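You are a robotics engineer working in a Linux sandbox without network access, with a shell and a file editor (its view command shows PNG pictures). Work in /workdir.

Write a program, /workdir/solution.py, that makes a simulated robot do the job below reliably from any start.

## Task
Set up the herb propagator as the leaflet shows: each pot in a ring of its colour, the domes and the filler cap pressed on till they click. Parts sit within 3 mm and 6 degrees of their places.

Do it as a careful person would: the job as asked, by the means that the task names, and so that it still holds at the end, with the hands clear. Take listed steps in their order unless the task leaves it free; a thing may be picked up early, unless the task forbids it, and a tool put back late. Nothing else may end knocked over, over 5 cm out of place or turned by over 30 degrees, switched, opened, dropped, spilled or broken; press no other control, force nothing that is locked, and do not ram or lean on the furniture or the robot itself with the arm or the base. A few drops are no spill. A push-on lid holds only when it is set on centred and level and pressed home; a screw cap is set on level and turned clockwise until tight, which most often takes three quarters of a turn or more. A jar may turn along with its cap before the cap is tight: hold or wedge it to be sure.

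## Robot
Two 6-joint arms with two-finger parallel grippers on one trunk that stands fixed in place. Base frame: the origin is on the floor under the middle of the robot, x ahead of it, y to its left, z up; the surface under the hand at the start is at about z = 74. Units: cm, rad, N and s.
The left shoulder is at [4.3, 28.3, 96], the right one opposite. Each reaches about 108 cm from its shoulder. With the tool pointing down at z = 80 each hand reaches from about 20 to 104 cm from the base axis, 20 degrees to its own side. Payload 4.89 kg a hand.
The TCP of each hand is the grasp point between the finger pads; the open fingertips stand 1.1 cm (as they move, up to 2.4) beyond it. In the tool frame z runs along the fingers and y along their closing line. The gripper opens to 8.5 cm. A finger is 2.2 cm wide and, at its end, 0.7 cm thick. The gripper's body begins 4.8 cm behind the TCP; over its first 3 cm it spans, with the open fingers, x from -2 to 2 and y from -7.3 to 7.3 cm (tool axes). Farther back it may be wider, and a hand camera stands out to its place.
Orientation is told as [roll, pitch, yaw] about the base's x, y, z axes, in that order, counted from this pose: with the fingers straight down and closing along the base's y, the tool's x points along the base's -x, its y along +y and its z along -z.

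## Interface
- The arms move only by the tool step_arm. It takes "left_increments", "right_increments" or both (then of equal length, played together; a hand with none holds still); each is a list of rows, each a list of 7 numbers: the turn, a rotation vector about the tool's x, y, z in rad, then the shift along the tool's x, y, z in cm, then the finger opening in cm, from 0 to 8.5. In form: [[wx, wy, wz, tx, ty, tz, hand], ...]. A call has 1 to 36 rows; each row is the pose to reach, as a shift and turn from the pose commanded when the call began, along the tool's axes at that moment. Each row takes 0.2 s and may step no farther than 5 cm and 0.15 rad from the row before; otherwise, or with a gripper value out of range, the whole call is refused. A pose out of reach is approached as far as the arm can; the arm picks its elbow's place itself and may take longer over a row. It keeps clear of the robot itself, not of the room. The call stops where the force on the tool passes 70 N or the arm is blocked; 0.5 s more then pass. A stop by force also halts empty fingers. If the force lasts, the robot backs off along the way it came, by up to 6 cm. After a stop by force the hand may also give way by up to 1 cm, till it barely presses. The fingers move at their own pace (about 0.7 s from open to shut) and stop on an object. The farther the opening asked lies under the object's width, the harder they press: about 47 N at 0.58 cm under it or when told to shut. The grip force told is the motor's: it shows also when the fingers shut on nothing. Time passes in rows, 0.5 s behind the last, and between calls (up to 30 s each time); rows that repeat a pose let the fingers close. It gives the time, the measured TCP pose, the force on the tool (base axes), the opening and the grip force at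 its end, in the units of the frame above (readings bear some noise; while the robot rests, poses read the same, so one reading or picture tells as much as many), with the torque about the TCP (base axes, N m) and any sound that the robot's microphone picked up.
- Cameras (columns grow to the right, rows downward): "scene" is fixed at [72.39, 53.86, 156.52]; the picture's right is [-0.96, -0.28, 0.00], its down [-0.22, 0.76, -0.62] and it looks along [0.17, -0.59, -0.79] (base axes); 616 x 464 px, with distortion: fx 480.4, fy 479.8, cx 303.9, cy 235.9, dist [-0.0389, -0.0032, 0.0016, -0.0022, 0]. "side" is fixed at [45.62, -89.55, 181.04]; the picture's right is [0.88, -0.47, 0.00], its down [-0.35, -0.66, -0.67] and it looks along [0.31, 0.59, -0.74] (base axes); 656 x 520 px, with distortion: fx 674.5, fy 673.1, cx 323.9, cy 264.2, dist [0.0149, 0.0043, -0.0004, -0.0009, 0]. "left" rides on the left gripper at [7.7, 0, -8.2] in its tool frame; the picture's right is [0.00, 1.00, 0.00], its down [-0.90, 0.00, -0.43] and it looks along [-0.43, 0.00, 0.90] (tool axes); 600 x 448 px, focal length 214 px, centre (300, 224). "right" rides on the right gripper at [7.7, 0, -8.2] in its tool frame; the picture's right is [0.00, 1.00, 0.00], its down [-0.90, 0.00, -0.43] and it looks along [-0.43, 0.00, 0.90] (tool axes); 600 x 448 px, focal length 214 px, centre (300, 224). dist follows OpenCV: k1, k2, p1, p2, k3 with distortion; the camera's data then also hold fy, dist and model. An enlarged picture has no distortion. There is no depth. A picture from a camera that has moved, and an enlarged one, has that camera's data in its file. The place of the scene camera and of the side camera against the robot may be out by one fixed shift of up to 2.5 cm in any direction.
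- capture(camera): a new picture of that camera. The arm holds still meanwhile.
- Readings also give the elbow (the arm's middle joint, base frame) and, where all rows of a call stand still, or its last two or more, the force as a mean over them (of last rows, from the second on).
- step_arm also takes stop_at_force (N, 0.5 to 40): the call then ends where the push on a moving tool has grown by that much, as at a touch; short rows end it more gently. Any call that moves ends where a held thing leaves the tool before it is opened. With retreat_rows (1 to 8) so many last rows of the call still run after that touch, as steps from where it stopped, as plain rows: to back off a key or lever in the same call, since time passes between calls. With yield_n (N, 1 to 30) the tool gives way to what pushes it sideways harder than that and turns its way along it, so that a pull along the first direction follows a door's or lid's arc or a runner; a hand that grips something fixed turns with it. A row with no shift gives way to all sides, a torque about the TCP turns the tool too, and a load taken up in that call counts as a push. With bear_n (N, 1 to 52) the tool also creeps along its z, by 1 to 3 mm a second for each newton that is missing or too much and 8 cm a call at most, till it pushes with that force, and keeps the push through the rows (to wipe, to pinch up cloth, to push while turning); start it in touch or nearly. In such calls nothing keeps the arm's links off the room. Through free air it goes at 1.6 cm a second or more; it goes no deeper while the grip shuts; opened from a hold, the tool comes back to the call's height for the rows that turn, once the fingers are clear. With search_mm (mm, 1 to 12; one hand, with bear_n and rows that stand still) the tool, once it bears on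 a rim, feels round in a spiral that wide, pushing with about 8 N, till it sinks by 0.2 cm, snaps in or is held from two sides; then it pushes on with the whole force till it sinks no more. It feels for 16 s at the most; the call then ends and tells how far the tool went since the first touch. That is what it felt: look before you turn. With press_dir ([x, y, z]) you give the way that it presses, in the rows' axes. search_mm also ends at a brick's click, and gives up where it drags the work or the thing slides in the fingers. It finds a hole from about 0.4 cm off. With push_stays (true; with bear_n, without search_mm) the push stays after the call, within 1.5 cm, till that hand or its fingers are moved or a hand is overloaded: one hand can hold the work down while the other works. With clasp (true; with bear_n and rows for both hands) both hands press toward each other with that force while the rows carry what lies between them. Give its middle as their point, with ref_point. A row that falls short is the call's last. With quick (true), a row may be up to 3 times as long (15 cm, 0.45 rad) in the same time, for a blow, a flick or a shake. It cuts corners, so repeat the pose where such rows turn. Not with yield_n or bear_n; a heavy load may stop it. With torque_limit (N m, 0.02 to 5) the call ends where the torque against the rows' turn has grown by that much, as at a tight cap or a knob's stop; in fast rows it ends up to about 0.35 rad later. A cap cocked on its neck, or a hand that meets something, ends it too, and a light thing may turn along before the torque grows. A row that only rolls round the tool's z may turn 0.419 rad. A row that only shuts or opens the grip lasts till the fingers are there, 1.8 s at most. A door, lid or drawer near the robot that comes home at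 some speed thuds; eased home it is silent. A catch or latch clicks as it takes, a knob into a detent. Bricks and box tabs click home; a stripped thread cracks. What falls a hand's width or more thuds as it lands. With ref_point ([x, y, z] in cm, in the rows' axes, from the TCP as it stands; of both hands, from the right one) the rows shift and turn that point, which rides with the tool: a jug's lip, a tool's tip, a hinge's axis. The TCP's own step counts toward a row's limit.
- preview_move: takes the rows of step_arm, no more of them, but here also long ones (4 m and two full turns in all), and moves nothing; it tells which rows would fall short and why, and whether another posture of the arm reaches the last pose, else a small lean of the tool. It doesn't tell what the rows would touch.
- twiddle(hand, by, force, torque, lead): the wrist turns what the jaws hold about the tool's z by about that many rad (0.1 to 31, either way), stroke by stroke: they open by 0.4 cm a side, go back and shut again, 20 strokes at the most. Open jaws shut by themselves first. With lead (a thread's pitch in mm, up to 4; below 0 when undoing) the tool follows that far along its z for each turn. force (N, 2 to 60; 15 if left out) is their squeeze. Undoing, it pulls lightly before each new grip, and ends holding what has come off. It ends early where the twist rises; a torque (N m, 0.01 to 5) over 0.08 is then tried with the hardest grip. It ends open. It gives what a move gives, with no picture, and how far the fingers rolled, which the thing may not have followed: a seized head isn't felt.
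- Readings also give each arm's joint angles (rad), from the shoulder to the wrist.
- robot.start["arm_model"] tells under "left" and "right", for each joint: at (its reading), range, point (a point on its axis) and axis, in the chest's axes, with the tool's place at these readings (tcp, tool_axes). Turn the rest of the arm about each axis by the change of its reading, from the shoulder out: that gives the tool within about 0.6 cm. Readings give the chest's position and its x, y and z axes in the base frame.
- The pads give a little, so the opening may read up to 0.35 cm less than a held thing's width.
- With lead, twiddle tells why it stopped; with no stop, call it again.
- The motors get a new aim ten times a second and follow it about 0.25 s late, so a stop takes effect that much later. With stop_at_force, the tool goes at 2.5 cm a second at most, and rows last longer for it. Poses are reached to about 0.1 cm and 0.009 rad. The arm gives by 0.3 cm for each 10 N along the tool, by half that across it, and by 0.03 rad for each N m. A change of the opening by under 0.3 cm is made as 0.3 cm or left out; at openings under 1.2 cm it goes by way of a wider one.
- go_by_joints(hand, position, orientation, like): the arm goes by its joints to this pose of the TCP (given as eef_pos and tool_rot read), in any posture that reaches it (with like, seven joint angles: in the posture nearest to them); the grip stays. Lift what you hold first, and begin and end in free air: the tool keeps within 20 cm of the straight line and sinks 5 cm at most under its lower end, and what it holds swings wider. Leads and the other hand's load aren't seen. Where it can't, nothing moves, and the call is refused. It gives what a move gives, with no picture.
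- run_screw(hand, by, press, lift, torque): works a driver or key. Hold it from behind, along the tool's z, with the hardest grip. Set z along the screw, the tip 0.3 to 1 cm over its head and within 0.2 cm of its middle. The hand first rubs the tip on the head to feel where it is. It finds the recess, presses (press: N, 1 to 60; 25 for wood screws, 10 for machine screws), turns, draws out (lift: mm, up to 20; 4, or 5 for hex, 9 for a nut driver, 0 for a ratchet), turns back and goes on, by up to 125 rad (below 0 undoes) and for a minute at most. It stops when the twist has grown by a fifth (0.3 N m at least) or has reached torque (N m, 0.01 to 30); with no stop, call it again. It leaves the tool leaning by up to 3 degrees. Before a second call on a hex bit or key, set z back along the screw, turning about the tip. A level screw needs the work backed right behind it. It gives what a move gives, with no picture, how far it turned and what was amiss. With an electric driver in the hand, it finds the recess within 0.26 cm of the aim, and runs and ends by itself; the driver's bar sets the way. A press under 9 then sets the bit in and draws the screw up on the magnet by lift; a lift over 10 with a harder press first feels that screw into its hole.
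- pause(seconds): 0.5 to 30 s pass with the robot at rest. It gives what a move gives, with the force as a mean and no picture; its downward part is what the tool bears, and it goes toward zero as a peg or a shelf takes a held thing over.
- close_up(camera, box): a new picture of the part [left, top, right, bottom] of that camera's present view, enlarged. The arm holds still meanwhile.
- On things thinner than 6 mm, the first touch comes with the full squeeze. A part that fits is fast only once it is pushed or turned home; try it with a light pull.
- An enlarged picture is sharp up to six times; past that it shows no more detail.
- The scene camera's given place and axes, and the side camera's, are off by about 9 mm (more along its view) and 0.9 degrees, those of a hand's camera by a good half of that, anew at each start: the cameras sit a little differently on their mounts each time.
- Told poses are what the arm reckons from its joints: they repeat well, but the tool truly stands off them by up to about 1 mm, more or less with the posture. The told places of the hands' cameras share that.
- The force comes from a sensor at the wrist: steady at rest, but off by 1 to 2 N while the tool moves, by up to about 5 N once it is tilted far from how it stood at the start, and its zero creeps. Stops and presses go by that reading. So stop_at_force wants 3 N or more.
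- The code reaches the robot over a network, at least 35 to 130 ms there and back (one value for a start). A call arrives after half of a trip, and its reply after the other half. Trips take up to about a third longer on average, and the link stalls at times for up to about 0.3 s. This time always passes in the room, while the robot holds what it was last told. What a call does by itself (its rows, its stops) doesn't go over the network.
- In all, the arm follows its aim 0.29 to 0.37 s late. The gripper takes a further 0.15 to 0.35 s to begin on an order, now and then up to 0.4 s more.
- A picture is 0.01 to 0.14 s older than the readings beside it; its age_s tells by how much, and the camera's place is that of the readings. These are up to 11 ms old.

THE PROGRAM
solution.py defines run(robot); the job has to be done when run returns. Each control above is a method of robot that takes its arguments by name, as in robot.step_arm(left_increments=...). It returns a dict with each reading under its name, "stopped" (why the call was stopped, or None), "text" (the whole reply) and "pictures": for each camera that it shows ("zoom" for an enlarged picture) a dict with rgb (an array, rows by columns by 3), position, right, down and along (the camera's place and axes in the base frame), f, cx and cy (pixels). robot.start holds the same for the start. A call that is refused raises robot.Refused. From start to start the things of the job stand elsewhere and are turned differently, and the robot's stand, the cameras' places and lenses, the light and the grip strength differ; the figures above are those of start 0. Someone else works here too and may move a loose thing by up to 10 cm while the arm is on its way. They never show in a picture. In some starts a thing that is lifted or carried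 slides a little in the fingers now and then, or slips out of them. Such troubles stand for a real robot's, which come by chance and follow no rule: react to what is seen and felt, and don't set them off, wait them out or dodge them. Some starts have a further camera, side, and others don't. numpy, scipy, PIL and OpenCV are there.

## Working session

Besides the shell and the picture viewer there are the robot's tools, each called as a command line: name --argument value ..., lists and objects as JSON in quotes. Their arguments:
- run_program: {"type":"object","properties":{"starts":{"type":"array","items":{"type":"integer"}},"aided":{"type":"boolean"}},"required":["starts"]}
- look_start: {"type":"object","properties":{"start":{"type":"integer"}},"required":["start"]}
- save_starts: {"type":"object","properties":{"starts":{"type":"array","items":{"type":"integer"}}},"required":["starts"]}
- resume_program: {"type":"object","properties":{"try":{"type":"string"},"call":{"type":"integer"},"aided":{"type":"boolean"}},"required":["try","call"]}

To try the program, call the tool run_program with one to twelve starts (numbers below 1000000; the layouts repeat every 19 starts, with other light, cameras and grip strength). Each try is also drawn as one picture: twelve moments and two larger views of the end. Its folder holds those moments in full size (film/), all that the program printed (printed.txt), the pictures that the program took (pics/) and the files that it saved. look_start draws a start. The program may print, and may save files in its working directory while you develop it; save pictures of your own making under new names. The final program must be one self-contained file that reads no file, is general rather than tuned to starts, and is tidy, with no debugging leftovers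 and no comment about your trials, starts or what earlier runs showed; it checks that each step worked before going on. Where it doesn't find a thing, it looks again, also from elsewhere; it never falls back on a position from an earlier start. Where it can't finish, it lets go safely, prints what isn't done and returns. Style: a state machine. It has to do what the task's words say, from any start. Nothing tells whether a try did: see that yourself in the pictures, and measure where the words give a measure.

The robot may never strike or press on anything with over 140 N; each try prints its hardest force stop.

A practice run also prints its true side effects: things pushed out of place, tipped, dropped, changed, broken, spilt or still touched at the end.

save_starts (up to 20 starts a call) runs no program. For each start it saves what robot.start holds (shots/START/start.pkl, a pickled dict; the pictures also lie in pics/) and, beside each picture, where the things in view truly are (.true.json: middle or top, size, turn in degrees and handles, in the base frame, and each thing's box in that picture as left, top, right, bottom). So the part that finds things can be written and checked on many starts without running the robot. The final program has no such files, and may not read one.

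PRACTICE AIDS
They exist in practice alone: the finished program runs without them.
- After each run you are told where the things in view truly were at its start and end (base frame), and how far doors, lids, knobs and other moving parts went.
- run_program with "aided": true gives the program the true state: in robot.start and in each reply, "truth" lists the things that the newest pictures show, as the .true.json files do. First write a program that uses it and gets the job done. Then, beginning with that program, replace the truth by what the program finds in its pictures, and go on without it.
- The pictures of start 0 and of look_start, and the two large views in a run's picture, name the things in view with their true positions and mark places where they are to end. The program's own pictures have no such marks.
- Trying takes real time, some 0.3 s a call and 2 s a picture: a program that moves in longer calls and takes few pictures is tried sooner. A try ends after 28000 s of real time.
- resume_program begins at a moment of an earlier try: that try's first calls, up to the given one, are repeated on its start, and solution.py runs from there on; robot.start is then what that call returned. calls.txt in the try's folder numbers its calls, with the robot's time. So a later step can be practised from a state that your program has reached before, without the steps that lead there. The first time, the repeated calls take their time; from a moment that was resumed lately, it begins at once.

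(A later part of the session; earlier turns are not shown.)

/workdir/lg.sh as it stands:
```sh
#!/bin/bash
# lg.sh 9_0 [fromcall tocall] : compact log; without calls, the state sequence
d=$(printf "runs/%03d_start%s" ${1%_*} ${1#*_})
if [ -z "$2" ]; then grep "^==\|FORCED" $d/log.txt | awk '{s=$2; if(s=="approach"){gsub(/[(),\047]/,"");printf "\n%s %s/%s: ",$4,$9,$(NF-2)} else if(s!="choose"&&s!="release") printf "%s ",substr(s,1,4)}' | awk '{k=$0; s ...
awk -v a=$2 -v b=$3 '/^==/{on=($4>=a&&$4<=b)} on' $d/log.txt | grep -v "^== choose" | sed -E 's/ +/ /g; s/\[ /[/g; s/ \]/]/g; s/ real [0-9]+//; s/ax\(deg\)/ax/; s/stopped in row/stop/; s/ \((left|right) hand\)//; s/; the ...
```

```bash
cd /workdir && ./lg.sh 19_2 88 160 170 | grep -v "^ #.*\(1rows\)" | awk '/^== examine/{e=1} /^== [^e]/{e=0} !(e&&/^ #/)' | uniq -w 4 -c | cut -c9- | head -5 >/dev/null; cat > lq.sh <<'E'
#!/bin/bash
# like lg.sh, but without the moves of looking states and with only the best of repeated fits
./lg.sh $1 $2 $3 ${4:-170} | awk '/^==/{e=($2~/examine|hunt|search|inspect/); n=0} e&&/^ #/&&!/stop/{next} /^== examine/{x=1;print;next} /^==/{x=0} x&&/^ fit/&&!/ deck /{if(n++>0)next} /^ loose/{next} {print}'
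E
chmod +x lq.sh; ./lq.sh 19_2 88 160
```

```text
 fit46 yellow pot p36 s0.73 [98.76 -14.91 74.35] d [0.01 -0.16 0.] ax [0. 0.] [19 22 3 23 17]/[19 23 15 23 25] ERR [-0.14 -0.01 -0.05] tilt 0 
 fit47 purple pot p36 s0.79 [91.21 -14.93 74.35] d [0.21 -0.18 0.] ax [0. 0.] [16 19 1 22 26]/[16 23 13 22 26] ERR [-0.09 -0.03 -0.05] tilt 0 
 fit48 dome p36 s0.47 [116.92 11.46 74.35] d [0.17 -0.04 0.] ax [0 0] [28 0 0]/[48 34 0] ERR [33.22 26.36 -0.05] tilt 0 
 fit49 gauge tube p36 s0.63 [82.88 30.26 74.35] d [0.13 0.26 0] ax [0. 0] [30 27 10]/[37 34 30] ERR [-0.11 -0.34 -0.05] tilt 0 
 fit50 dome p37 s0.77 [83.66 -23.55 74.35] d [-0.09 -0.3 0.] ax [0. 0] [37 0 0]/[37 32 0] ERR [-0.04 -0.05 -0.05] tilt 0 
 fit51 dome p37 s0.68 [83.67 -14.94 74.35] d [-0.08 -0.19 0] ax [0 0.] [40 0 0]/[48 30 0] ERR [-0.03 -0.04 -0.05] tilt 0 
 fit52 dome p38 s0.52 [116.43 12.5 74.35] d [0.18 0. 0.] ax [0 0.] [31 0 0]/[48 34 0] ERR [32.73 27.4 -0.05] tilt 0 
 fit53 orange pot p39 s0.69 [102.38 -27.12 74.35] d [-0.12 0.13 0.] ax [0. 0] [25 19 7 24 11]/[26 20 21 24 24] ERR [0.08 -0.22 -0.05] tilt 0 
 fit54 dome p39 s0.86 [76.02 -14.95 74.35] d [0.02 -0.2 0.] ax [0. 0] [48 17 0]/[48 31 0] ERR [-0.08 -0.05 -0.05] tilt 0 
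 fit55 dome p40 s0.49 [117.05 11.53 74.35] d [0.05 -0.47 0.] ax [0 0] [29 0 0]/[48 34 0] ERR [33.35 26.43 -0.05] tilt 0 
== approach call 88 t 143 ('filler cap', 'in FILL', 0)
 grip left cost 4.24 pick [0.02 0.05 0.05] put [-3.14 -0.54 1.88] [89.22 30.62 77.18] lean 152 HANDOVER
 #89 150s r 15rows [53.77 -47.95 105.05] [0. 0 0.94] F [0.5, 0.6, -0.3] gap 8.52 0.0 
 #90 154s l 19rows [89.96 30.71 84.32] [0.02 0.06 0.04] F [0.3, -0.3, 0.9] gap 4.49 0.1 
 fit56 filler cap p42 s0.83 [89.14 30.62 77.54] d [-0.08 0. 0.36] ax [27.8 4.2] [65 0]/[72 0] ERR [-0.28 0.01 0.89] tilt 0 
== grasp call 92 t 154 ('filler cap', 'in FILL', 0)
 #93 159s l 17rows [89.89 30.68 78.14] [0.06 0.03 0.06] F [0.0, -0.7, 1.9] gap 4.49 0.1 
 fit57 filler cap p43 s0.79 [89.03 30.58 77.32] d [-0.11 -0.04 -0.21] ax [27.4 4.6] [62 0]/[72 0] ERR [-0.4 -0.03 0.67] tilt 0 
 #95 160s l 1rows [89.89 30.68 78.16] [0.06 0.03 0.06] F [0.0, -0.5, 2.0] gap 3.19 35.3 
== hand_over call 95 t 160 ('filler cap', 'in FILL', 1)
 #96 162s l 5rows [89.85 30.68 87.58] [0.06 0.03 0.06] F [0.4, -0.1, 0.3] gap 3.19 36.2 
 #97 168s l 26rows [67.81 4.21 92.99] [1.03 -0.95 -2.69] F [2.3, -1.7, -4.0] gap 3.19 35.8 
 fit58 filler cap p44 s0.67 [68.2 3.69 92.1] d [-0.02 0.03 0.04] ax [-15.3 -54.4] [44 0]/[60 0] ERR [0.18 0.85 -0.11] tilt 72 
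 #99 171s r 14rows [68. -6.71 95.02] [1.23 -0.44 0.15] F [0.6, -2.4, 3.0] gap 4.51 0.1 
 #100 175s r 17rows [67.89 0.01 93.01] [1.23 -0.44 0.14] F [0.4, -2.6, 2.6] gap 4.51 0.0 
 #101 177s r 1rows [67.85 -0.01 93.06] [1.24 -0.44 0.14] F [-0.8, -3.8, 6.0] gap 3.41 40.4 
 #102 178s l 1rows [67.82 4.25 93.04] [1.03 -0.95 -2.69] F [2.5, -1.4, -3.8] gap 4.49 0.0 
 #103 180s l 4rows [67.77 10.94 95.1] [1.03 -0.95 -2.69] F [2.0, -2.3, -3.6] gap 4.49 0.0 
 #104 182s l 11rows [54.08 47.91 105.2] [-0.01 0 -2.02] F [0.6, -0.4, 0.2] gap 4.49 0.1 
== carry call 104 t 182 ('filler cap', 'in FILL', 1)
 #105 187s r 21rows [78.93 -4.19 83.4] [0.01 0.3 1.45] F [0.4, 1.2, 0.1] gap 3.29 36.8 
== align call 105 t 187 ('filler cap', 'in FILL', 1)
 fit59 deck p45 s0.89 [82.85 6.8 77.75] d [-0.05 0.03 -0.1] ax [0. -0.1] yaw -92.10 ERR [-0.15 0. 0] tilt 0 yaw -92.0 
 fit60 filler cap p46 s0.54 [78.9 -5.13 79.43] d [0.07 -0.14 -0.22] ax [0.2 0.5] [38 0]/[65 0] ERR [-0.09 0.08 -0.87] tilt 154 
 fit61 filler cap p46 s0.61 [79. -4.5 79.68] d [0.05 -0.36 -0.04] ax [-2.6 -21.7] [43 0]/[64 0] ERR [-0.06 0.24 -0.71] tilt 154 
 fit62 filler cap p46 s0.64 [79.01 -4.48 79.6] d [0.06 -0.33 0.58] ax [-2.6 -21.5] [45 0]/[64 0] ERR [-0.05 0.27 -0.79] tilt 154 
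 fit63 filler cap p46 s0.57 [78.94 -4.88 79.6] d [0.04 -0.31 -0.04] ax [-1.1 -10.8] [40 0]/[64 0] ERR [-0.09 0.1 -0.72] tilt 154 
 fit64 filler cap p46 s0.60 [78.96 -4.84 79.51] d [0.07 -0.27 0.57] ax [-1.1 -10.9] [42 0]/[64 0] ERR [-0.07 0.13 -0.81] tilt 154 
 fit65 filler cap p46 s0.55 [78.9 -5.13 79.43] d [0.07 -0.14 -0.22] ax [0.2 0.5] [39 0]/[65 0] ERR [-0.09 0.08 -0.87] tilt 154 
 fit66 filler cap p46 s0.54 [78.93 -5.07 79.27] d [0.09 -0.07 0.32] ax [0.3 0.6] [38 0]/[65 0] ERR [-0.07 0.14 -1.03] tilt 154 
 fit67 filler cap p46 s0.53 [78.87 -5.36 79.4] d [0.08 0.04 -0.35] ax [1.7 12.] [37 0]/[64 0] ERR [-0.1 0.09 -0.93] tilt 154 
 fit68 filler cap p46 s0.53 [78.89 -5.32 79.27] d [0.11 0.09 0.23] ax [1.7 12.2] [37 0]/[64 0] ERR [-0.08 0.14 -1.06] tilt 154 
 fit69 filler cap p46 s0.55 [78.82 -5.66 79.63] d [0.08 0.13 -0.29] ax [3. 22.6] [35 0]/[53 5] ERR [-0.12 0.01 -0.77] tilt 154 
 fit70 filler cap p46 s0.52 [78.84 -5.6 79.47] d [0.11 0.2 0.25] ax [3. 22.2] [34 0]/[54 5] ERR [-0.09 0.06 -0.93] tilt 154 
== put_back call 107 t 187 ('filler cap', 'in FILL', 1)
 #108 189s r 3rows [78.93 -4.2 87.22] [0.01 0.3 1.45] F [-0.1, 1.1, -0.6] gap 3.29 36.8 
 #109 191s r 7rows [68.04 1.67 81.42] [0.01 0.7 1.44] F [0.1, 1.0, 0.1] gap 3.29 36.0 
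 #110 194s r 11rows [68.07 1.7 77.17] [0.02 0.7 1.45] F [-0.2, 1.6, 0.8] gap 3.29 36.7 
 #111 195s r 1rows [68.07 1.7 77.17] [0.02 0.7 1.45] F [-0.8, 1.8, 0.2] gap 4.51 0.0 
 #112 196s r 4rows [68.04 1.67 84.6] [0.01 0.69 1.45] F [-0.2, 1.0, -0.4] gap 4.51 0.1 
== inspect call 112 t 196 ('filler cap', 'in FILL', 1)
 fit71 deck p47 s0.99 [82.89 6.77 77.71] d [0.04 -0.04 -0.14] ax [0. 0.2] yaw -92.29 ERR [-0.11 -0.03 -0.04] tilt 0 yaw -92.0 
== examine call 117 t 206 ('filler cap', 'in FILL', 1)
 clues [('filler cap', [67.9, 0.1, 75.0])]
 fit72 deck p52 s0.96 [82.9 6.76 77.56] d [0.01 -0.01 -0.29] ax [0.2 0.1] yaw -92.33 ERR [-0.1 -0.04 -0.19] tilt 0 yaw -92.0 
 fit73 filler cap p51 s0.49 [68.05 -0.01 75.67] d [-0.04 0.06 0] ax [-42. -24.5] [96 18]/[161 67] ERR [0.07 -0.03 -0.17] tilt 180 
== approach call 124 t 215 ('filler cap', 'in FILL', 1)
 grip right cost 3.82 pick [0. 0.09 -2.2] put [-3.13 -1.14 1.35] [67.71 0.36 75.56] lean 120 HANDOVER
 #125 225s r 7rows [66.99 -0.61 84.42] [0. 0.09 -2.19] F [0.0, 0.1, 0.8] gap 4.51 0.0 
 fit78 dome p53 s0.81 [76.07 -23.5 74.35] d [0.07 -0.5 0.] ax [0 0.] [36 6 0]/[36 25 0] ERR [-0.03 0. -0.05] tilt 0 
== approach call 126 t 225 ('filler cap', 'in FILL', 1)
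 grip right cost 3.82 pick [0. 0.09 -2.2] put [-3.13 -1.14 1.35] [67.71 0.36 75.56] lean 120 HANDOVER
 #127 230s r 2rows [66.96 -0.62 85.42] [0.01 0.09 -2.2] F [0.2, -0.2, -0.2] gap 4.51 0.0 
 #128 231s r 4rows [66.97 -0.63 84.51] [0 0.09 -2.2] F [-0.3, 0.6, 0.8] gap 4.51 0.1 
 fit79 filler cap p55 s0.48 [67.73 0.39 75.56] d [0.02 0.03 0.] ax [-29.1 -40.4] [37 0]/[54 17] ERR [0.02 0.05 -0.23] tilt 180 
== examine call 130 t 231 ('filler cap', 'in FILL', 2)
 clues [('filler cap', [67.1, -0.5, 75.0])]
 fit80 filler cap p58 s0.50 [67.82 0.28 75.7] d [0.04 -0.04 0.04] ax [-33.1 -36.] [94 23]/[161 68] ERR [0.02 0.03 -0.12] tilt 180 
== approach call 137 t 241 ('filler cap', 'in FILL', 2)
 grip right cost 3.90 pick [-0.03 -0.12 0.81] put [3.13 1.14 -1.1] [67.82 0.28 75.7] lean 121 HANDOVER
 #138 255s r 27rows [66.9 -0.51 84.6] [-0.03 -0.12 0.81] F [-0.3, 0.4, 0.4] gap 4.51 0.0 
 fit85 dome p59 s0.89 [76. -14.9 74.35] d [0.25 -0.15 0.] ax [0. 0] [48 27 0]/[48 31 0] ERR [-0.1 0 -0.05] tilt 0 
 fit86 filler cap p60 s0.40 [68.04 0.52 75.56] d [0.22 0.24 -0.14] ax [-33.2 -35.6] [26 9]/[54 28] ERR [0.24 0.28 -0.27] tilt 180 
== examine call 140 t 255 ('filler cap', 'in FILL', 3)
 clues [('filler cap', [67.1, -0.5, 75.1])]
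 fit87 filler cap p63 s0.48 [67.72 0.35 75.61] d [-0.04 0.03 0.01] ax [-29.2 -39.] [90 23]/[161 67] ERR [0.01 0.03 -0.22] tilt 180 
== approach call 147 t 266 ('filler cap', 'in FILL', 3)
 grip right cost 3.87 pick [-0.01 0.12 -2.23] put [-3.13 -1.14 1.52] [67.74 0.34 75.61] lean 122 HANDOVER
 #148 276s r 6rows [66.86 -0.62 84.54] [-0.01 0.12 -2.22] F [-0.3, -0.3, 0.9] gap 4.51 0.0 
 fit92 filler cap p65 s0.51 [67.77 0.35 75.57] d [0.03 0.02 -0.05] ax [-30.2 -38.3] [38 0]/[53 16] ERR [0.03 0.05 -0.26] tilt 180 
== grasp call 150 t 276 ('filler cap', 'in FILL', 3)
 #151 282s r 22rows [67.06 -0.61 76.39] [-0.01 0.12 -2.23] F [-0.1, 0.8, 1.1] gap 4.51 0.0 
 fit93 filler cap p66 s0.49 [67.73 0.33 75.59] d [-0.03 -0.02 0.02] ax [-29.9 -38.5] [34 2]/[56 11] ERR [0.01 0.03 -0.24] tilt 180 
 #153 283s r 5rows [67.08 -0.68 84.52] [-0.02 0.13 -2.23] F [-0.4, 0.0, 0.0] gap 4.51 0.1 
== examine call 153 t 283 ('filler cap', 'in FILL', 4)
 clues [('filler cap', [67.1, -0.4, 74.9])]
 fit94 filler cap p69 s0.49 [67.69 0.37 75.62] d [0.01 -0.02 0.03] ax [-28.5 -39.6] [93 22]/[162 67] ERR [0 0.04 -0.21] tilt 180 
== approach call 160 t 293 ('filler cap', 'in FILL', 4)
 grip right cost 3.87 pick [0.02 0.12 -2.29] put [-3.13 -1.14 2.04] [67.78 0.3 75.65] lean 121 HANDOVER
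 #161 302s r 6rows [66.85 -0.64 84.47] [0.01 0.11 -2.29] F [-0.7, 0.2, 0.2] gap 4.51 0.0 
 fit99 dome p70 s0.84 [76.06 -32.18 74.35] d [0.06 -0.68 0] ax [0. 0.] [48 10 0]/[48 31 0] ERR [-7.63 -0.08 -0.05] tilt 0 
```

```bash
cd /workdir && ./lq.sh 19_2 409 446
```

```text
== approach call 409 t 766 ('dome', 'on the pot in the back orange ring', 0)
 grip right cost 1.47 pick [0 0.5 -2.97] put [0 0.5 -2.4] [76.13 -32.13 74.35] lean 0 
 #410 771s r 11rows [75.29 -32.32 84.53] [0. 0.5 -2.96] F [-0.5, 1.1, 1.1] gap 6.17 0.1 
 fit244 dome p181 s0.89 [76.08 -32.16 74.35] d [0.08 0.09 0] ax [0 0] [48 0 0]/[48 0 0] ERR [-7.62 -0.06 -0.05] tilt 0 
 fit245 dome p181 s0.86 [76.07 -23.61 74.35] d [0.07 0.14 0.] ax [0. 0.] [48 2 0]/[48 13 0] ERR [-0.03 -0.11 -0.05] tilt 0 
 fit246 dome p182 s0.89 [76.08 -32.14 74.44] d [0 0.02 0.09] ax [0 0] [48 0 0]/[48 0 0] ERR [-7.63 -0.04 0.04] tilt 0 
== grasp call 412 t 771 ('dome', 'on the pot in the back orange ring', 0)
 #413 776s r 19rows [75.04 -32.35 77.49] [0. 0.5 -2.96] F [-0.6, 0.3, 1.0] gap 6.17 0.0 
 fit247 dome p183 s0.89 [76.09 -32.13 74.41] d [0.01 0.01 -0.03] ax [0 0] [48 0 0]/[48 0 0] ERR [-7.61 -0.03 0.01] tilt 0 
 #415 778s r 1rows [75.02 -32.37 77.48] [-0.01 0.51 -2.97] F [-0.9, 0.6, 1.4] gap 4.73 11.1 
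== carry call 415 t 778 ('dome', 'on the pot in the back orange ring', 1)
 #416 779s r 5rows [75.04 -32.31 86.13] [-0.01 0.5 -2.97] F [-0.8, 0.6, 0.0] gap 4.73 11.2 
 #417 781s r 7rows [75.53 -30.15 84.94] [-0.12 0.06 -3.] F [0.5, -0.2, 0.7] gap 4.73 11.6 
 #418 782s r 1rows [75.53 -30.16 84.94] [-0.12 0.06 -3.] F [0.4, -0.3, 0.9] gap 6.36 0.0 
 FORCED DROP dome
== lost call 418 t 782 ('dome', 'on the pot in the back orange ring', 1)
 #419 784s r 3rows [75.54 -30.17 88.97] [-0.12 0.06 -3.] F [0.6, 0.1, -0.1] gap 6.36 0.2 
== hunt call 419 t 784 ('dome', 'on the pot in the back orange ring', 1)
 fit248 dome p188 s0.88 [83.53 -23.63 74.35] d [-0.22 0.02 0.] ax [0.1 0.1] [48 22 0]/[48 27 0] ERR [-0.16 -0.13 -0.05] tilt 0 
 fit249 dome p188 s0.88 [83.53 -15.09 74.35] d [-0.17 -0.18 0.] ax [0. 0.] [48 23 0]/[48 28 0] ERR [-0.17 -0.19 -0.05] tilt 0 
 fit250 dome p188 s0.87 [75.99 -15.07 74.35] d [0 -0.16 0.] ax [0. 0.] [48 14 0]/[48 26 0] ERR [-0.1 -0.17 -0.05] tilt 0 
 fit251 dome p188 s0.89 [76. -23.61 74.35] d [-0.08 0 0.] ax [0. 0.1] [67 14 0]/[67 30 0] ERR [-0.1 -0.11 -0.05] tilt 0 
 fit252 dome p188 s0.83 [83.55 -32.16 74.35] d [-0.16 -0.03 0.] ax [0.1 0] [46 15 0]/[48 28 0] ERR [-0.14 -0.06 -0.05] tilt 0 
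== examine call 425 t 786 ('dome', 'on the pot in the back orange ring', 1)
 clues [('dome', [63.8, -29.0, 76.5])]
 fit253 dome p191 s0.97 [65.86 -28.74 78.1] d [0 0 0.] ax [-33.3 -0.6] [0 0 216]/[0 0 216] ERR [-11.64 -5.26 -0.65] tilt 0 
== approach call 431 t 794 ('dome', 'on the pot in the back orange ring', 1)
 grip right cost 2.41 pick [-0.01 -0.72 0.01] put [-3.14 1.34 -2.48] [65.86 -28.74 78.1] lean 144 HANDOVER
 #432 810s r 24rows [64.19 -28.72 84.43] [0 -0.73 0.01] F [-0.9, 1.0, 1.3] gap 6.12 0.0 
 fit258 dome p192 s0.69 [82.71 -23.65 74.35] d [0.71 0.1 0.] ax [0 0] [41 0 0]/[48 36 0] ERR [-0.99 -0.15 -0.05] tilt 0 
 fit259 dome p192 s0.54 [75.46 -23.63 74.35] d [0.71 0.12 0] ax [0 0.] [26 10 0]/[40 34 0] ERR [-0.64 -0.13 -0.05] tilt 0 
 fit260 dome p192 s0.64 [82.84 -32.07 74.35] d [0.84 -0.07 0.] ax [0 0] [38 0 0]/[48 36 0] ERR [-0.86 0.03 -0.05] tilt 0 
 fit261 dome p192 s0.66 [82.49 -15.42 74.35] d [0.49 0.33 0.] ax [0 0.] [39 0 0]/[48 36 0] ERR [-1.21 -0.52 -0.05] tilt 0 
== approach call 433 t 810 ('dome', 'on the pot in the back orange ring', 1)
 grip right cost 2.41 pick [-0.01 -0.72 0.01] put [-3.14 1.34 -2.48] [65.86 -28.74 78.1] lean 144 HANDOVER
 #434 816s r 2rows [64.18 -28.71 85.22] [0 -0.73 0.01] F [-1.0, 0.9, 0.8] gap 6.12 0.1 
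 #435 818s r 4rows [64.15 -28.7 84.37] [-0.01 -0.72 0.01] F [-1.2, 1.2, 1.6] gap 6.12 0.1 
 fit262 dome p193 s0.72 [82.76 -32.07 74.35] d [0.76 -0.07 0.] ax [0 0] [43 0 0]/[48 36 0] ERR [-0.94 0.03 -0.05] tilt 0 
 fit263 dome p193 s0.53 [75.41 -23.67 74.35] d [0.66 0.08 0] ax [0 0.] [24 4 0]/[35 34 0] ERR [-0.69 -0.17 -0.05] tilt 0 
== approach call 436 t 818 ('dome', 'on the pot in the back orange ring', 1)
 grip right cost 2.41 pick [-0.01 -0.72 0.01] put [-3.14 1.34 -2.48] [65.86 -28.74 78.1] lean 144 HANDOVER
 #437 825s r 2rows [64.17 -28.69 85.25] [-0.01 -0.72 0.01] F [-1.0, 1.1, 0.8] gap 6.12 0.0 
 #438 826s r 4rows [64.13 -28.78 84.44] [-0.01 -0.72 0.01] F [-1.2, 0.8, 1.4] gap 6.12 0.0 
 fit264 dome p194 s0.54 [75.46 -23.66 74.35] d [0.71 0.09 0] ax [0 0.] [25 4 0]/[36 34 0] ERR [-0.64 -0.16 -0.05] tilt 0 
 fit265 dome p195 s0.46 [65.81 -28.68 78.19] d [-0.05 0.06 0.09] ax [-33. -0.6] [0 36 0]/[0 38 0] ERR [-11.67 -5.21 -0.57] tilt 0 
== examine call 440 t 826 ('dome', 'on the pot in the back orange ring', 2)
 clues [('dome', [64.5, -28.8, 76.2])]
 fit266 dome p198 s0.88 [65.85 -28.74 78.12] d [0. 0. -0.01] ax [-33.1 -0.3] [0 0 196]/[0 0 216] ERR [-11.64 -5.26 -0.64] tilt 0 
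```

```bash
cd /workdir && ./lq.sh 19_8 198 212 | grep -v "fit.*dome"; ./lq.sh 19_8 349 349 | tail -2; ./lq.sh 19_8 400 412 | head -16; echo; ./lq.sh 19_5 299 330 | grep -v " deck p"| head -40
```

```text
== approach call 198 t 334 ('purple pot', 'in the front purple ring', 1)
 grip right cost 3.51 pick [0 -0.73 0.08] put [-3.14 0.74 0.52] [111.93 -37.85 79.4] lean 179 HANDOVER
 #199 343s r 26rows [111.12 -37.83 84.35] [-0.01 -0.73 0.08] F [-1.4, 1.2, 0.3] gap 6.16 0.1 
 fit112 purple pot p88 s0.64 [111.75 -37.86 79.42] d [-0.18 -0.01 0.03] ax [1.3 0.2] [18 21 1 0 0]/[25 22 4 0 0] ERR [-0.08 -0.05 0.02] tilt 180 
== grasp call 201 t 343 ('purple pot', 'in the front purple ring', 1)
 #202 348s r 21rows [111. -37.92 76.43] [0.01 -0.77 0.07] F [-1.4, 1.4, 0.1] gap 6.16 0.1 
 fit113 purple pot p89 s0.42 [111.79 -37.83 79.4] d [0.04 0.04 -0.02] ax [1.1 -0.2] [19 15 5 0 0]/[35 20 24 0 0] ERR [-0.06 -0.04 0] tilt 180 
 #204 350s r 5rows [110.98 -37.9 84.31] [0.01 -0.77 0.07] F [-1.4, 1.1, 0.3] gap 6.16 0.1 
== examine call 204 t 350 ('purple pot', 'in the front purple ring', 2)
 clues [('purple pot', [111.8, -37.9, 76.1])]
 fit114 purple pot p92 s0.91 [111.93 -37.86 79.39] d [0. 0. 0] ax [-0.7 0.] [34 66 0 0 0]/[34 67 0 0 0] ERR [-0.01 -0.06 -0.01] tilt 180 
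== approach call 211 t 360 ('purple pot', 'in the front purple ring', 2)
 grip right cost 3.51 pick [0. -0.73 0.07] put [3.14 0.74 2.53] [111.93 -37.86 79.39] lean 179 HANDOVER
 #212 375s r 25rows [111.1 -37.94 84.4] [0.01 -0.73 0.07] F [-0.6, 1.1, 0.7] gap 6.12 0.1 
 fit119 purple pot p94 s0.63 [111.78 -37.84 79.4] d [-0.15 0.02 0.01] ax [1.4 0.2] [18 22 0 0 0]/[25 22 4 0 0] ERR [-0.05 -0.03 0.] tilt 180 
 #350 679s r 6rows [74.25 -35.41 84.42] [0 0.4 -2.79] F [-0.3, 0.7, 0.9] gap 6.12 0.1 
 fit198 dome p158 s0.89 [78.12 -39.26 74.31] d [-0.13 -0.01 0.] ax [0 0] [48 0 0]/[48 0 0] ERR [3.12 -4.16 -0.09] tilt 0 
== approach call 400 t 764 ('dome', 'on the pot in the front orange ring', 0)
 grip right cost 2.85 pick [0. 0.92 -2.22] put [-3.14 -0.94 0.78] [75.03 -19.59 78.86] lean 179 HANDOVER
 #401 773s r 11rows [74.32 -20.34 84.26] [0. 0.92 -2.22] F [1.4, 1.8, 0.6] gap 6.16 0.1 
 fit212 float p175 s0.64 [76.16 19.49 74.31] d [-0.09 -1.76 0] ax [0. 0] [34 34]/[34 67] ERR [0.17 0.19 -0.04] tilt 0 
 fit213 float p175 s0.50 [76.03 17.41 74.31] d [0.03 0.66 0.] ax [0. 0.] [28 31]/[46 67] ERR [0.03 -1.88 -0.04] tilt 0 
 fit214 dome p176 s0.92 [74.99 -19.63 79.06] d [-0.05 -0.04 0.2] ax [-0.4 -0.4] [0 0 72]/[0 0 72] ERR [-0.23 6.85 -0.14] tilt 0 
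== grasp call 403 t 773 ('dome', 'on the pot in the front orange ring', 0)
 #404 777s r 16rows [74.44 -20.49 78.25] [0 0.93 -2.21] F [0.9, 1.3, 1.2] gap 6.16 0.1 
 fit215 dome p177 s0.92 [74.99 -19.64 78.98] d [0. -0.01 -0.09] ax [-0.4 -0.4] [0 0 72]/[0 0 72] ERR [-0.23 6.84 -0.22] tilt 0 
 #406 778s r 1rows [74.44 -20.5 78.25] [0 0.93 -2.21] F [0.8, 1.5, 1.4] gap 4.75 11.0 
== hand_over call 406 t 778 ('dome', 'on the pot in the front orange ring', 1)
 #407 780s r 5rows [74.41 -20.49 87.1] [0 0.93 -2.21] F [1.4, 1.9, 0.2] gap 4.75 10.5 
 #408 788s r 34rows [69.96 -2.41 92.82] [-0.45 -1.03 2.07] F [2.7, 1.2, 1.4] gap 4.75 11.2 
 fit216 dome p178 s0.40 [70.25 -2.3 91.72] d [-0.08 0.34 0.14] ax [-11. 50.8] [0 0 27]/[0 0 62] ERR [-5.41 26.33 15.94] tilt 0 
 fit217 dome p178 s0.22 [70.44 -3. 91.37] d [0.03 -0.7 0.31] ax [-13.4 38.3] [0 0 17]/[0 0 72] ERR [-5.32 25.1 16.27] tilt 0 
 fit218 dome p178 s0.26 [70.45 -3.26 91.3] d [-0.09 -0.34 0.53] ax [-13.5 37.9] [0 0 20]/[0 0 72] ERR [-5.31 24.83 16.21] tilt 0 

== approach call 299 t 513 ('dome', 'on the pot in the front orange ring', 0)
 grip right cost 1.16 pick [0 0.2 -3.05] put [0. 0.2 -2.49] [83.69 -42.16 74.34] lean 0 
 #300 518s r 14rows [83.22 -42.19 84.36] [0 0.2 -3.06] F [0.3, -0.2, 0.6] gap 6.16 0.1 
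 fit153 dome p132 s0.89 [83.72 -42.13 74.48] d [0.03 0.02 0.14] ax [0 0] [48 0 0]/[48 0 0] ERR [0.02 -0.03 0.08] tilt 0 
== grasp call 302 t 518 ('dome', 'on the pot in the front orange ring', 0)
 #303 523s r 19rows [83.34 -42.15 77.44] [0 0.2 -3.06] F [0.2, -0.3, 0.9] gap 6.16 0.1 
 fit154 dome p133 s0.89 [83.7 -42.13 74.43] d [-0.02 0.01 -0.05] ax [0 0] [48 15 0]/[48 15 0] ERR [0. -0.03 0.03] tilt 0 
 #305 525s r 1rows [83.34 -42.15 77.46] [0 0.2 -3.06] F [0.2, 0.1, 3.4] gap 4.76 11.4 
== carry call 305 t 525 ('dome', 'on the pot in the front orange ring', 1)
 #306 527s r 6rows [83.28 -42.15 89.51] [0 0.2 -3.06] F [0.0, -0.2, 0.3] gap 4.76 11.9 
 #307 531s r 14rows [80.89 6.57 85.11] [0 0.2 -2.5] F [0.2, -0.2, 1.5] gap 4.76 11.8 
== align call 307 t 531 ('dome', 'on the pot in the front orange ring', 1)
 fit156 dome p135 s0.89 [81.07 6.68 81.9] d [-0.03 -0.01 -0.08] ax [0.5 0.2] [48 14 0]/[48 14 0] ERR [-0.01 -0.01 -0.1] tilt 0 
== insert call 309 t 531 ('dome', 'on the pot in the front orange ring', 1)
 #310 532s r 8rows [80.91 6.57 84.91] [0 0.21 -2.5] F [-0.1, 1.1, 2.2] gap 4.76 11.6 ['stop 4: touch
 #311 533s r 2rows [80.9 6.53 85.24] [0 0.2 -2.5] F [-0.3, -0.5, 0.1] gap 4.76 11.8 
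== carry call 311 t 533 ('dome', 'on the pot in the front orange ring', 1)
 #312 535s r 3rows [80.9 6.55 89.59] [0 0.2 -2.5] F [-0.2, -0.6, 0.0] gap 4.76 11.6 
 #313 536s r 4rows [81.06 6.49 85.3] [0.01 0.21 -2.49] F [0.4, -0.5, 0.8] gap 4.76 11.3 
== align call 313 t 536 ('dome', 'on the pot in the front orange ring', 1)
 fit158 dome p137 s0.88 [81.3 6.68 82.15] d [0 -0.01 0.01] ax [0.2 0.5] [47 14 0]/[48 14 0] ERR [-0.09 0. -0.05] tilt 0 
== insert call 315 t 536 ('dome', 'on the pot in the front orange ring', 1)
 #316 538s r 8rows [81.11 6.61 84.91] [0.01 0.21 -2.49] F [-0.1, -1.0, 0.6] gap 4.76 11.8 ['stop 4: touch
 #317 539s r 2rows [81.04 6.58 85.3] [0.01 0.21 -2.49] F [0.2, -0.5, 0.5] gap 4.76 11.8 
== put_back call 317 t 539 ('dome', 'on the pot in the front orange ring', 1)
 #318 540s r 3rows [81.04 6.57 89.56] [0.01 0.21 -2.49] F [0.2, -0.3, 0.0] gap 4.76 12.2 
 #319 544s r 15rows [83.23 -42.18 81.42] [0. 0.21 -3.06] F [0.7, 0.3, 0.2] gap 4.76 11.7 
 #320 547s r 11rows [83.4 -42.16 77.43] [0. 0.22 -3.05] F [0.3, -0.1, 3.3] gap 4.76 11.8 
 #321 548s r 1rows [83.4 -42.16 77.24] [0. 0.21 -3.05] F [0.0, 0.2, 0.8] gap 6.21 0.0 
 #322 550s r 4rows [83.35 -42.13 84.39] [0. 0.21 -3.05] F [0.1, -0.6, 0.3] gap 6.21 0.0 
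== inspect call 322 t 550 ('dome', 'on the pot in the front orange ring', 1)
 fit160 dome p139 s0.91 [88.75 -0.49 79.57] d [-0.02 0.04 -0.11] ax [0. 0.] [96 7 0]/[96 29 0] ERR [-0.05 0.01 -0.03] tilt 0 
 fit161 dome p139 s0.90 [88.5 7. 79.54] d [-0.09 -0.06 -0.14] ax [0 0.] [96 11 0]/[96 41 0] ERR [0 0 -0.06] tilt 0 
 fit162 purple pot p139 s0.57 [81.87 -8.43 74.93] d [0.05 -0.02 0.05] ax [0.2 0.2] [0 27 0 41 24]/[0 71 0 41 55] ERR [-0.02 -0.02 0.13] tilt 0 
 fit163 purple pot p139 s0.60 [89.03 -8.17 74.94] d [0.07 0 0.07] ax [0.2 -0.1] [0 16 0 43 25]/[0 48 0 43 53] ERR [-0.06 0.03 0.14] tilt 0 
 fit164 yellow pot p139 s0.75 [81.61 -0.77 74.87] d [0.06 0.09 0.03] ax [-0.4 0] [0 16 0 43 44]/[0 51 0 43 53] ERR [-0.01 -0.07 0.07] tilt 0 
 fit165 orange pot p139 s0.07 [81.2 6.52 74.97] d [-0.1 -0.23 0.15] ax [0. 0.1] [0 12 3 0 0]/[0 44 10 44 52] ERR [0.4 -0.58 -1.53] tilt 40 
 fit166 filler cap p139 s0.90 [82.07 -15.37 77.] d [0. -0.01 0.01] ax [0. 0.] [66 0]/[67 0] ERR [-0.03 -0.07 0] tilt 0 
== examine call 327 t 557 ('dome', 'on the pot in the front orange ring', 1)
 clues [('dome', [83.8, -42.1, 76.7]), ('orange pot', [81.3, 6.8, 78.1])]
```

```bash
cd /workdir && ./lq.sh 19_5 361 381 | head -24;  ./lq.sh 19_5 443 446 | head -8; ./lq.sh 19_5 585 640 | grep -v " deck p"| head -40
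```

```text
== carry call 362 t 626 ('dome', 'on the pot in the front orange ring', 2)
 #363 628s r 6rows [83.39 -42.14 89.48] [0.01 0.19 -3.08] F [0.0, 0.2, 0.1] gap 4.76 11.6 
 #364 631s r 14rows [80.84 6.57 85.2] [0.01 0.21 -2.5] F [0.4, -0.5, 0.8] gap 4.88 14.7 
== align call 364 t 631 ('dome', 'on the pot in the front orange ring', 2)
 fit188 deck p157 s0.94 [85.37 -3.48 77.8] d [0.01 -0.02 -0.05] ax [0. 0.1] yaw -87.89 ERR [-0.03 -0.08 0.05] tilt 0 yaw -88.0 
 fit189 dome p158 s0.89 [81.13 6.75 82.15] d [-0.04 -0.01 0.] ax [-0.2 0.2] [48 15 0]/[48 15 0] ERR [0.02 -0.04 -0.05] tilt 1 
== insert call 366 t 631 ('dome', 'on the pot in the front orange ring', 2)
 #367 634s r 8rows [81.01 6.49 83.04] [0.01 0.21 -2.5] F [0.0, -0.4, 1.1] gap 4.92 18.8 
 #368 635s r 1rows [81.02 6.48 83.03] [0. 0.2 -2.5] F [-0.3, 0.2, 0.5] gap 6.21 0.0 
 #369 637s r 4rows [81.05 6.49 89.15] [0. 0.2 -2.5] F [0.1, -0.4, -0.2] gap 6.21 0.0 
== check call 369 t 637 ('dome', 'on the pot in the front orange ring', 2)
 fit190 deck p159 s0.91 [86. -3.61 77.93] d [0.64 -0.13 0.09] ax [-0.1 0.4] yaw -86.56 ERR [-0.5 0.6 0.08] tilt 0 yaw -85.0 
 fit191 dome p160 s0.13 [81.11 6.46 79.73] d [-0.63 -0.07 0.06] ax [-0.2 0.4] [7 0 0]/[48 8 0] ERR [-8.09 0.37 0.13] tilt 1 
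== inspect call 371 t 637 ('dome', 'on the pot in the front orange ring', 2)
 fit192 deck p161 s0.85 [86.69 -4.66 77.79] d [0.68 -1.05 -0.05] ax [0 0.1] yaw -83.94 ERR [-0.01 -0.06 0.04] tilt 0 yaw -84.0 
 fit193 dome p162 s0.91 [89.9 -1.46 79.56] d [-0.07 0.01 -0.14] ax [0 0.1] [96 1 0]/[96 28 0] ERR [0 -0.05 -0.04] tilt 0 
 fit194 dome p162 s0.90 [89.15 6.12 79.5] d [-0.09 0.03 -0.21] ax [0 0.] [96 6 0]/[96 36 0] ERR [-0.05 0.02 -0.1] tilt 0 
 fit195 purple pot p162 s0.60 [83.62 -9.8 74.93] d [0.01 0.04 0.02] ax [0.2 0.2] [0 28 0 41 28]/[0 72 0 41 55] ERR [-0.07 -0.09 0.13] tilt 0 
 fit196 purple pot p162 s0.60 [90.81 -9.1 74.93] d [0.1 -0.03 0.03] ax [0.2 0] [0 19 0 43 24]/[0 49 0 43 53] ERR [-0.08 0 0.13] tilt 0 
 fit197 yellow pot p162 s0.76 [82.87 -2.16 74.88] d [0.08 0.16 0.01] ax [-0.5 0] [0 12 0 43 48]/[0 50 0 43 53] ERR [-0.06 -0.06 0.08] tilt 0 
 fit198 orange pot p162 s0.70 [82. 5.3 74.85] d [0.02 0.04 0] ax [0.1 0.1] [0 16 8 44 28]/[0 31 8 44 52] ERR [-0.1 -0.1 0.05] tilt 0 
 fit199 filler cap p162 s0.77 [84.37 -16.79 77.01] d [0.02 -0.05 -0.02] ax [0 0.1] [24 0]/[25 0] ERR [-0.04 -0.09 0.01] tilt 0 
== examine call 375 t 641 ('dome', 'on the pot in the front orange ring', 2)
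 clues [('dome', [81.3, 6.7, 82.4])]
== approach call 443 t 766 ('dome', 'on the pot in the front purple ring', 0)
 grip left cost 0.96 pick [0.1 -0.28 -3.08] put [0 1. -3.13] [72.85 0.44 83.17] lean 74 
 #444 768s l 2rows [90.12 -8.93 91.58] [0. 0.59 2.97] F [-0.5, -1.0, -0.1] gap 0.0 34.6 
 #445 771s l 11rows [74.72 0.89 91.01] [0.1 -0.28 -3.08] F [-0.5, -0.8, 0.5] gap 6.12 0.1 
 fit228 dome p191 s0.00 [72.85 0.44 83.17] d [0. 0. 0.] ax [54.6 6.7] [0 0 0]/[48 28 0] ERR [-14.77 2.12 1.84] tilt 0 
== examine call 585 t 1030 ('dome', 'on the pot in the front purple ring', 2)
 clues [('dome', [80.5, 1.2, 76.5])]
 fit283 dome p246 s0.49 [75.12 1.02 76.45] d [0. -0.09 0] ax [54.7 2.9] [27 23 0]/[40 107 0] ERR [-5.29 3.24 -4.84] tilt 0 
== approach call 592 t 1039 ('dome', 'on the pot in the front purple ring', 2)
 grip left cost 3.65 pick [0.26 -0.12 0.04] put [0. -1.4 -1.05] [75.09 1.26 76.49] lean 74 HANDOVER
 #593 1055s l 29rows [76.4 0.84 85.] [0.26 -0.12 0.04] F [0.3, -0.8, -0.1] gap 6.21 0.0 
 fit288 float p248 s0.76 [76.15 19.36 74.34] d [-0.35 -0.89 0.] ax [0.1 0] [48 43]/[48 65] ERR [0.16 0.05 -0.01] tilt 0 
 fit289 float p248 s0.59 [75.99 18.91 74.34] d [0.49 1.41 0.] ax [0. 0] [30 40]/[48 65] ERR [-0.01 -0.39 -0.01] tilt 0 
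 fit290 dome p249 s0.00 [75.09 1.26 76.49] d [0. 0. 0.] ax [55. -0.3] [0 0 0]/[0 0 72] ERR [-5.31 3.34 -4.84] tilt 0 
== examine call 595 t 1055 ('dome', 'on the pot in the front purple ring', 3)
 clues [('dome', [77.4, 1.2, 77.2])]
 fit292 dome p252 s0.82 [78.89 1.31 82.75] d [0 0.01 0.01] ax [9.4 -1.3] [0 0 181]/[0 0 216] ERR [-3.42 3.36 -1.62] tilt 0 
== hunt call 603 t 1066 None
== examine call 603 t 1066 None
 clues [('dome', [79.3, 1.2, 80.4])]
 fit298 dome p256 s0.33 [81.31 5. 81.47] d [-0.06 0.03 0.24] ax [7.6 -2.3] [0 0 34]/[0 0 96] ERR [-0.37 -0.6 -2.91] tilt 0 
== hunt call 610 t 1081 None
== examine call 610 t 1081 None
 clues [('dome', [81.4, -1.4, 78.5])]
 fit304 dome p260 s0.72 [78.92 1.37 82.6] d [-0.01 0.01 -0.01] ax [12. -0.9] [0 0 160]/[0 0 216] ERR [-3.27 3.43 -1.75] tilt 0 
== hunt call 617 t 1095 None
== examine call 617 t 1095 None
 clues [('dome', [79.4, 1.3, 80.3])]
 fit310 dome p264 s0.77 [78.93 1.32 82.6] d [0 -0.08 0.01] ax [11.5 -2.1] [0 0 170]/[0 0 216] ERR [-3.28 3.33 -1.74] tilt 0 
== approach call 624 t 1110 ('gauge tube', 'in LEVEL', 0)
 grip right cost 1.05 pick [0. 0.5 -2.88] put [0 0.5 3.06] [82.98 19.25 74.34] lean 0 
 #625 1120s l 13rows [54.1 47.95 105.04] [0. 0 -2.2] F [0.1, -1.3, 0.0] gap 8.51 0.0 
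 #626 1124s r 20rows [81.76 18.89 86.33] [0. 0.5 -2.88] F [-0.4, -0.5, 1.8] gap 2.92 0.1 
 fit315 gauge tube p267 s0.87 [82.95 19.26 74.22] d [-0.03 0. -0.12] ax [0. 0.] [32 16 0]/[33 16 0] ERR [-0.05 -0.04 -0.18] tilt 0 
== grasp call 628 t 1124 ('gauge tube', 'in LEVEL', 0)
 #629 1128s r 12rows [81.85 18.93 82.35] [0. 0.5 -2.88] F [-1.3, -0.4, 1.3] gap 2.92 0.1 
 fit316 gauge tube p268 s0.88 [82.97 19.27 74.33] d [0.02 0.01 0.11] ax [0 0.] [29 23 0]/[30 23 0] ERR [-0.03 -0.03 -0.07] tilt 0 
 #631 1129s r 1rows [81.85 18.92 82.34] [0. 0.5 -2.87] F [-0.5, -0.3, 1.5] gap 1.63 38.8 
== carry call 631 t 1129 ('gauge tube', 'in LEVEL', 1)
 #632 1131s r 6rows [81.83 18.92 94.61] [0. 0.5 -2.87] F [-0.9, -0.7, 1.1] gap 1.63 39.1 
 #633 1134s r 12rows [89.99 -16.03 87.85] [0 0.5 3.06] F [-0.8, -0.4, 1.0] gap 1.63 40.0 
== align call 633 t 1134 ('gauge tube', 'in LEVEL', 1)
 fit318 gauge tube p270 s0.82 [91.15 -16.11 79.86] d [0.04 0.03 0.05] ax [-0.1 -0.2] [12 16 0]/[12 16 0] ERR [-0.06 -0.02 -0.04] tilt 1 
== insert call 635 t 1134 ('gauge tube', 'in LEVEL', 1)
 #636 1138s r 16rows [90.14 -15.83 82.51] [0.01 0.5 3.08] F [-0.7, -0.6, 1.8] gap 1.63 38.7 ['stop 16: touch
```

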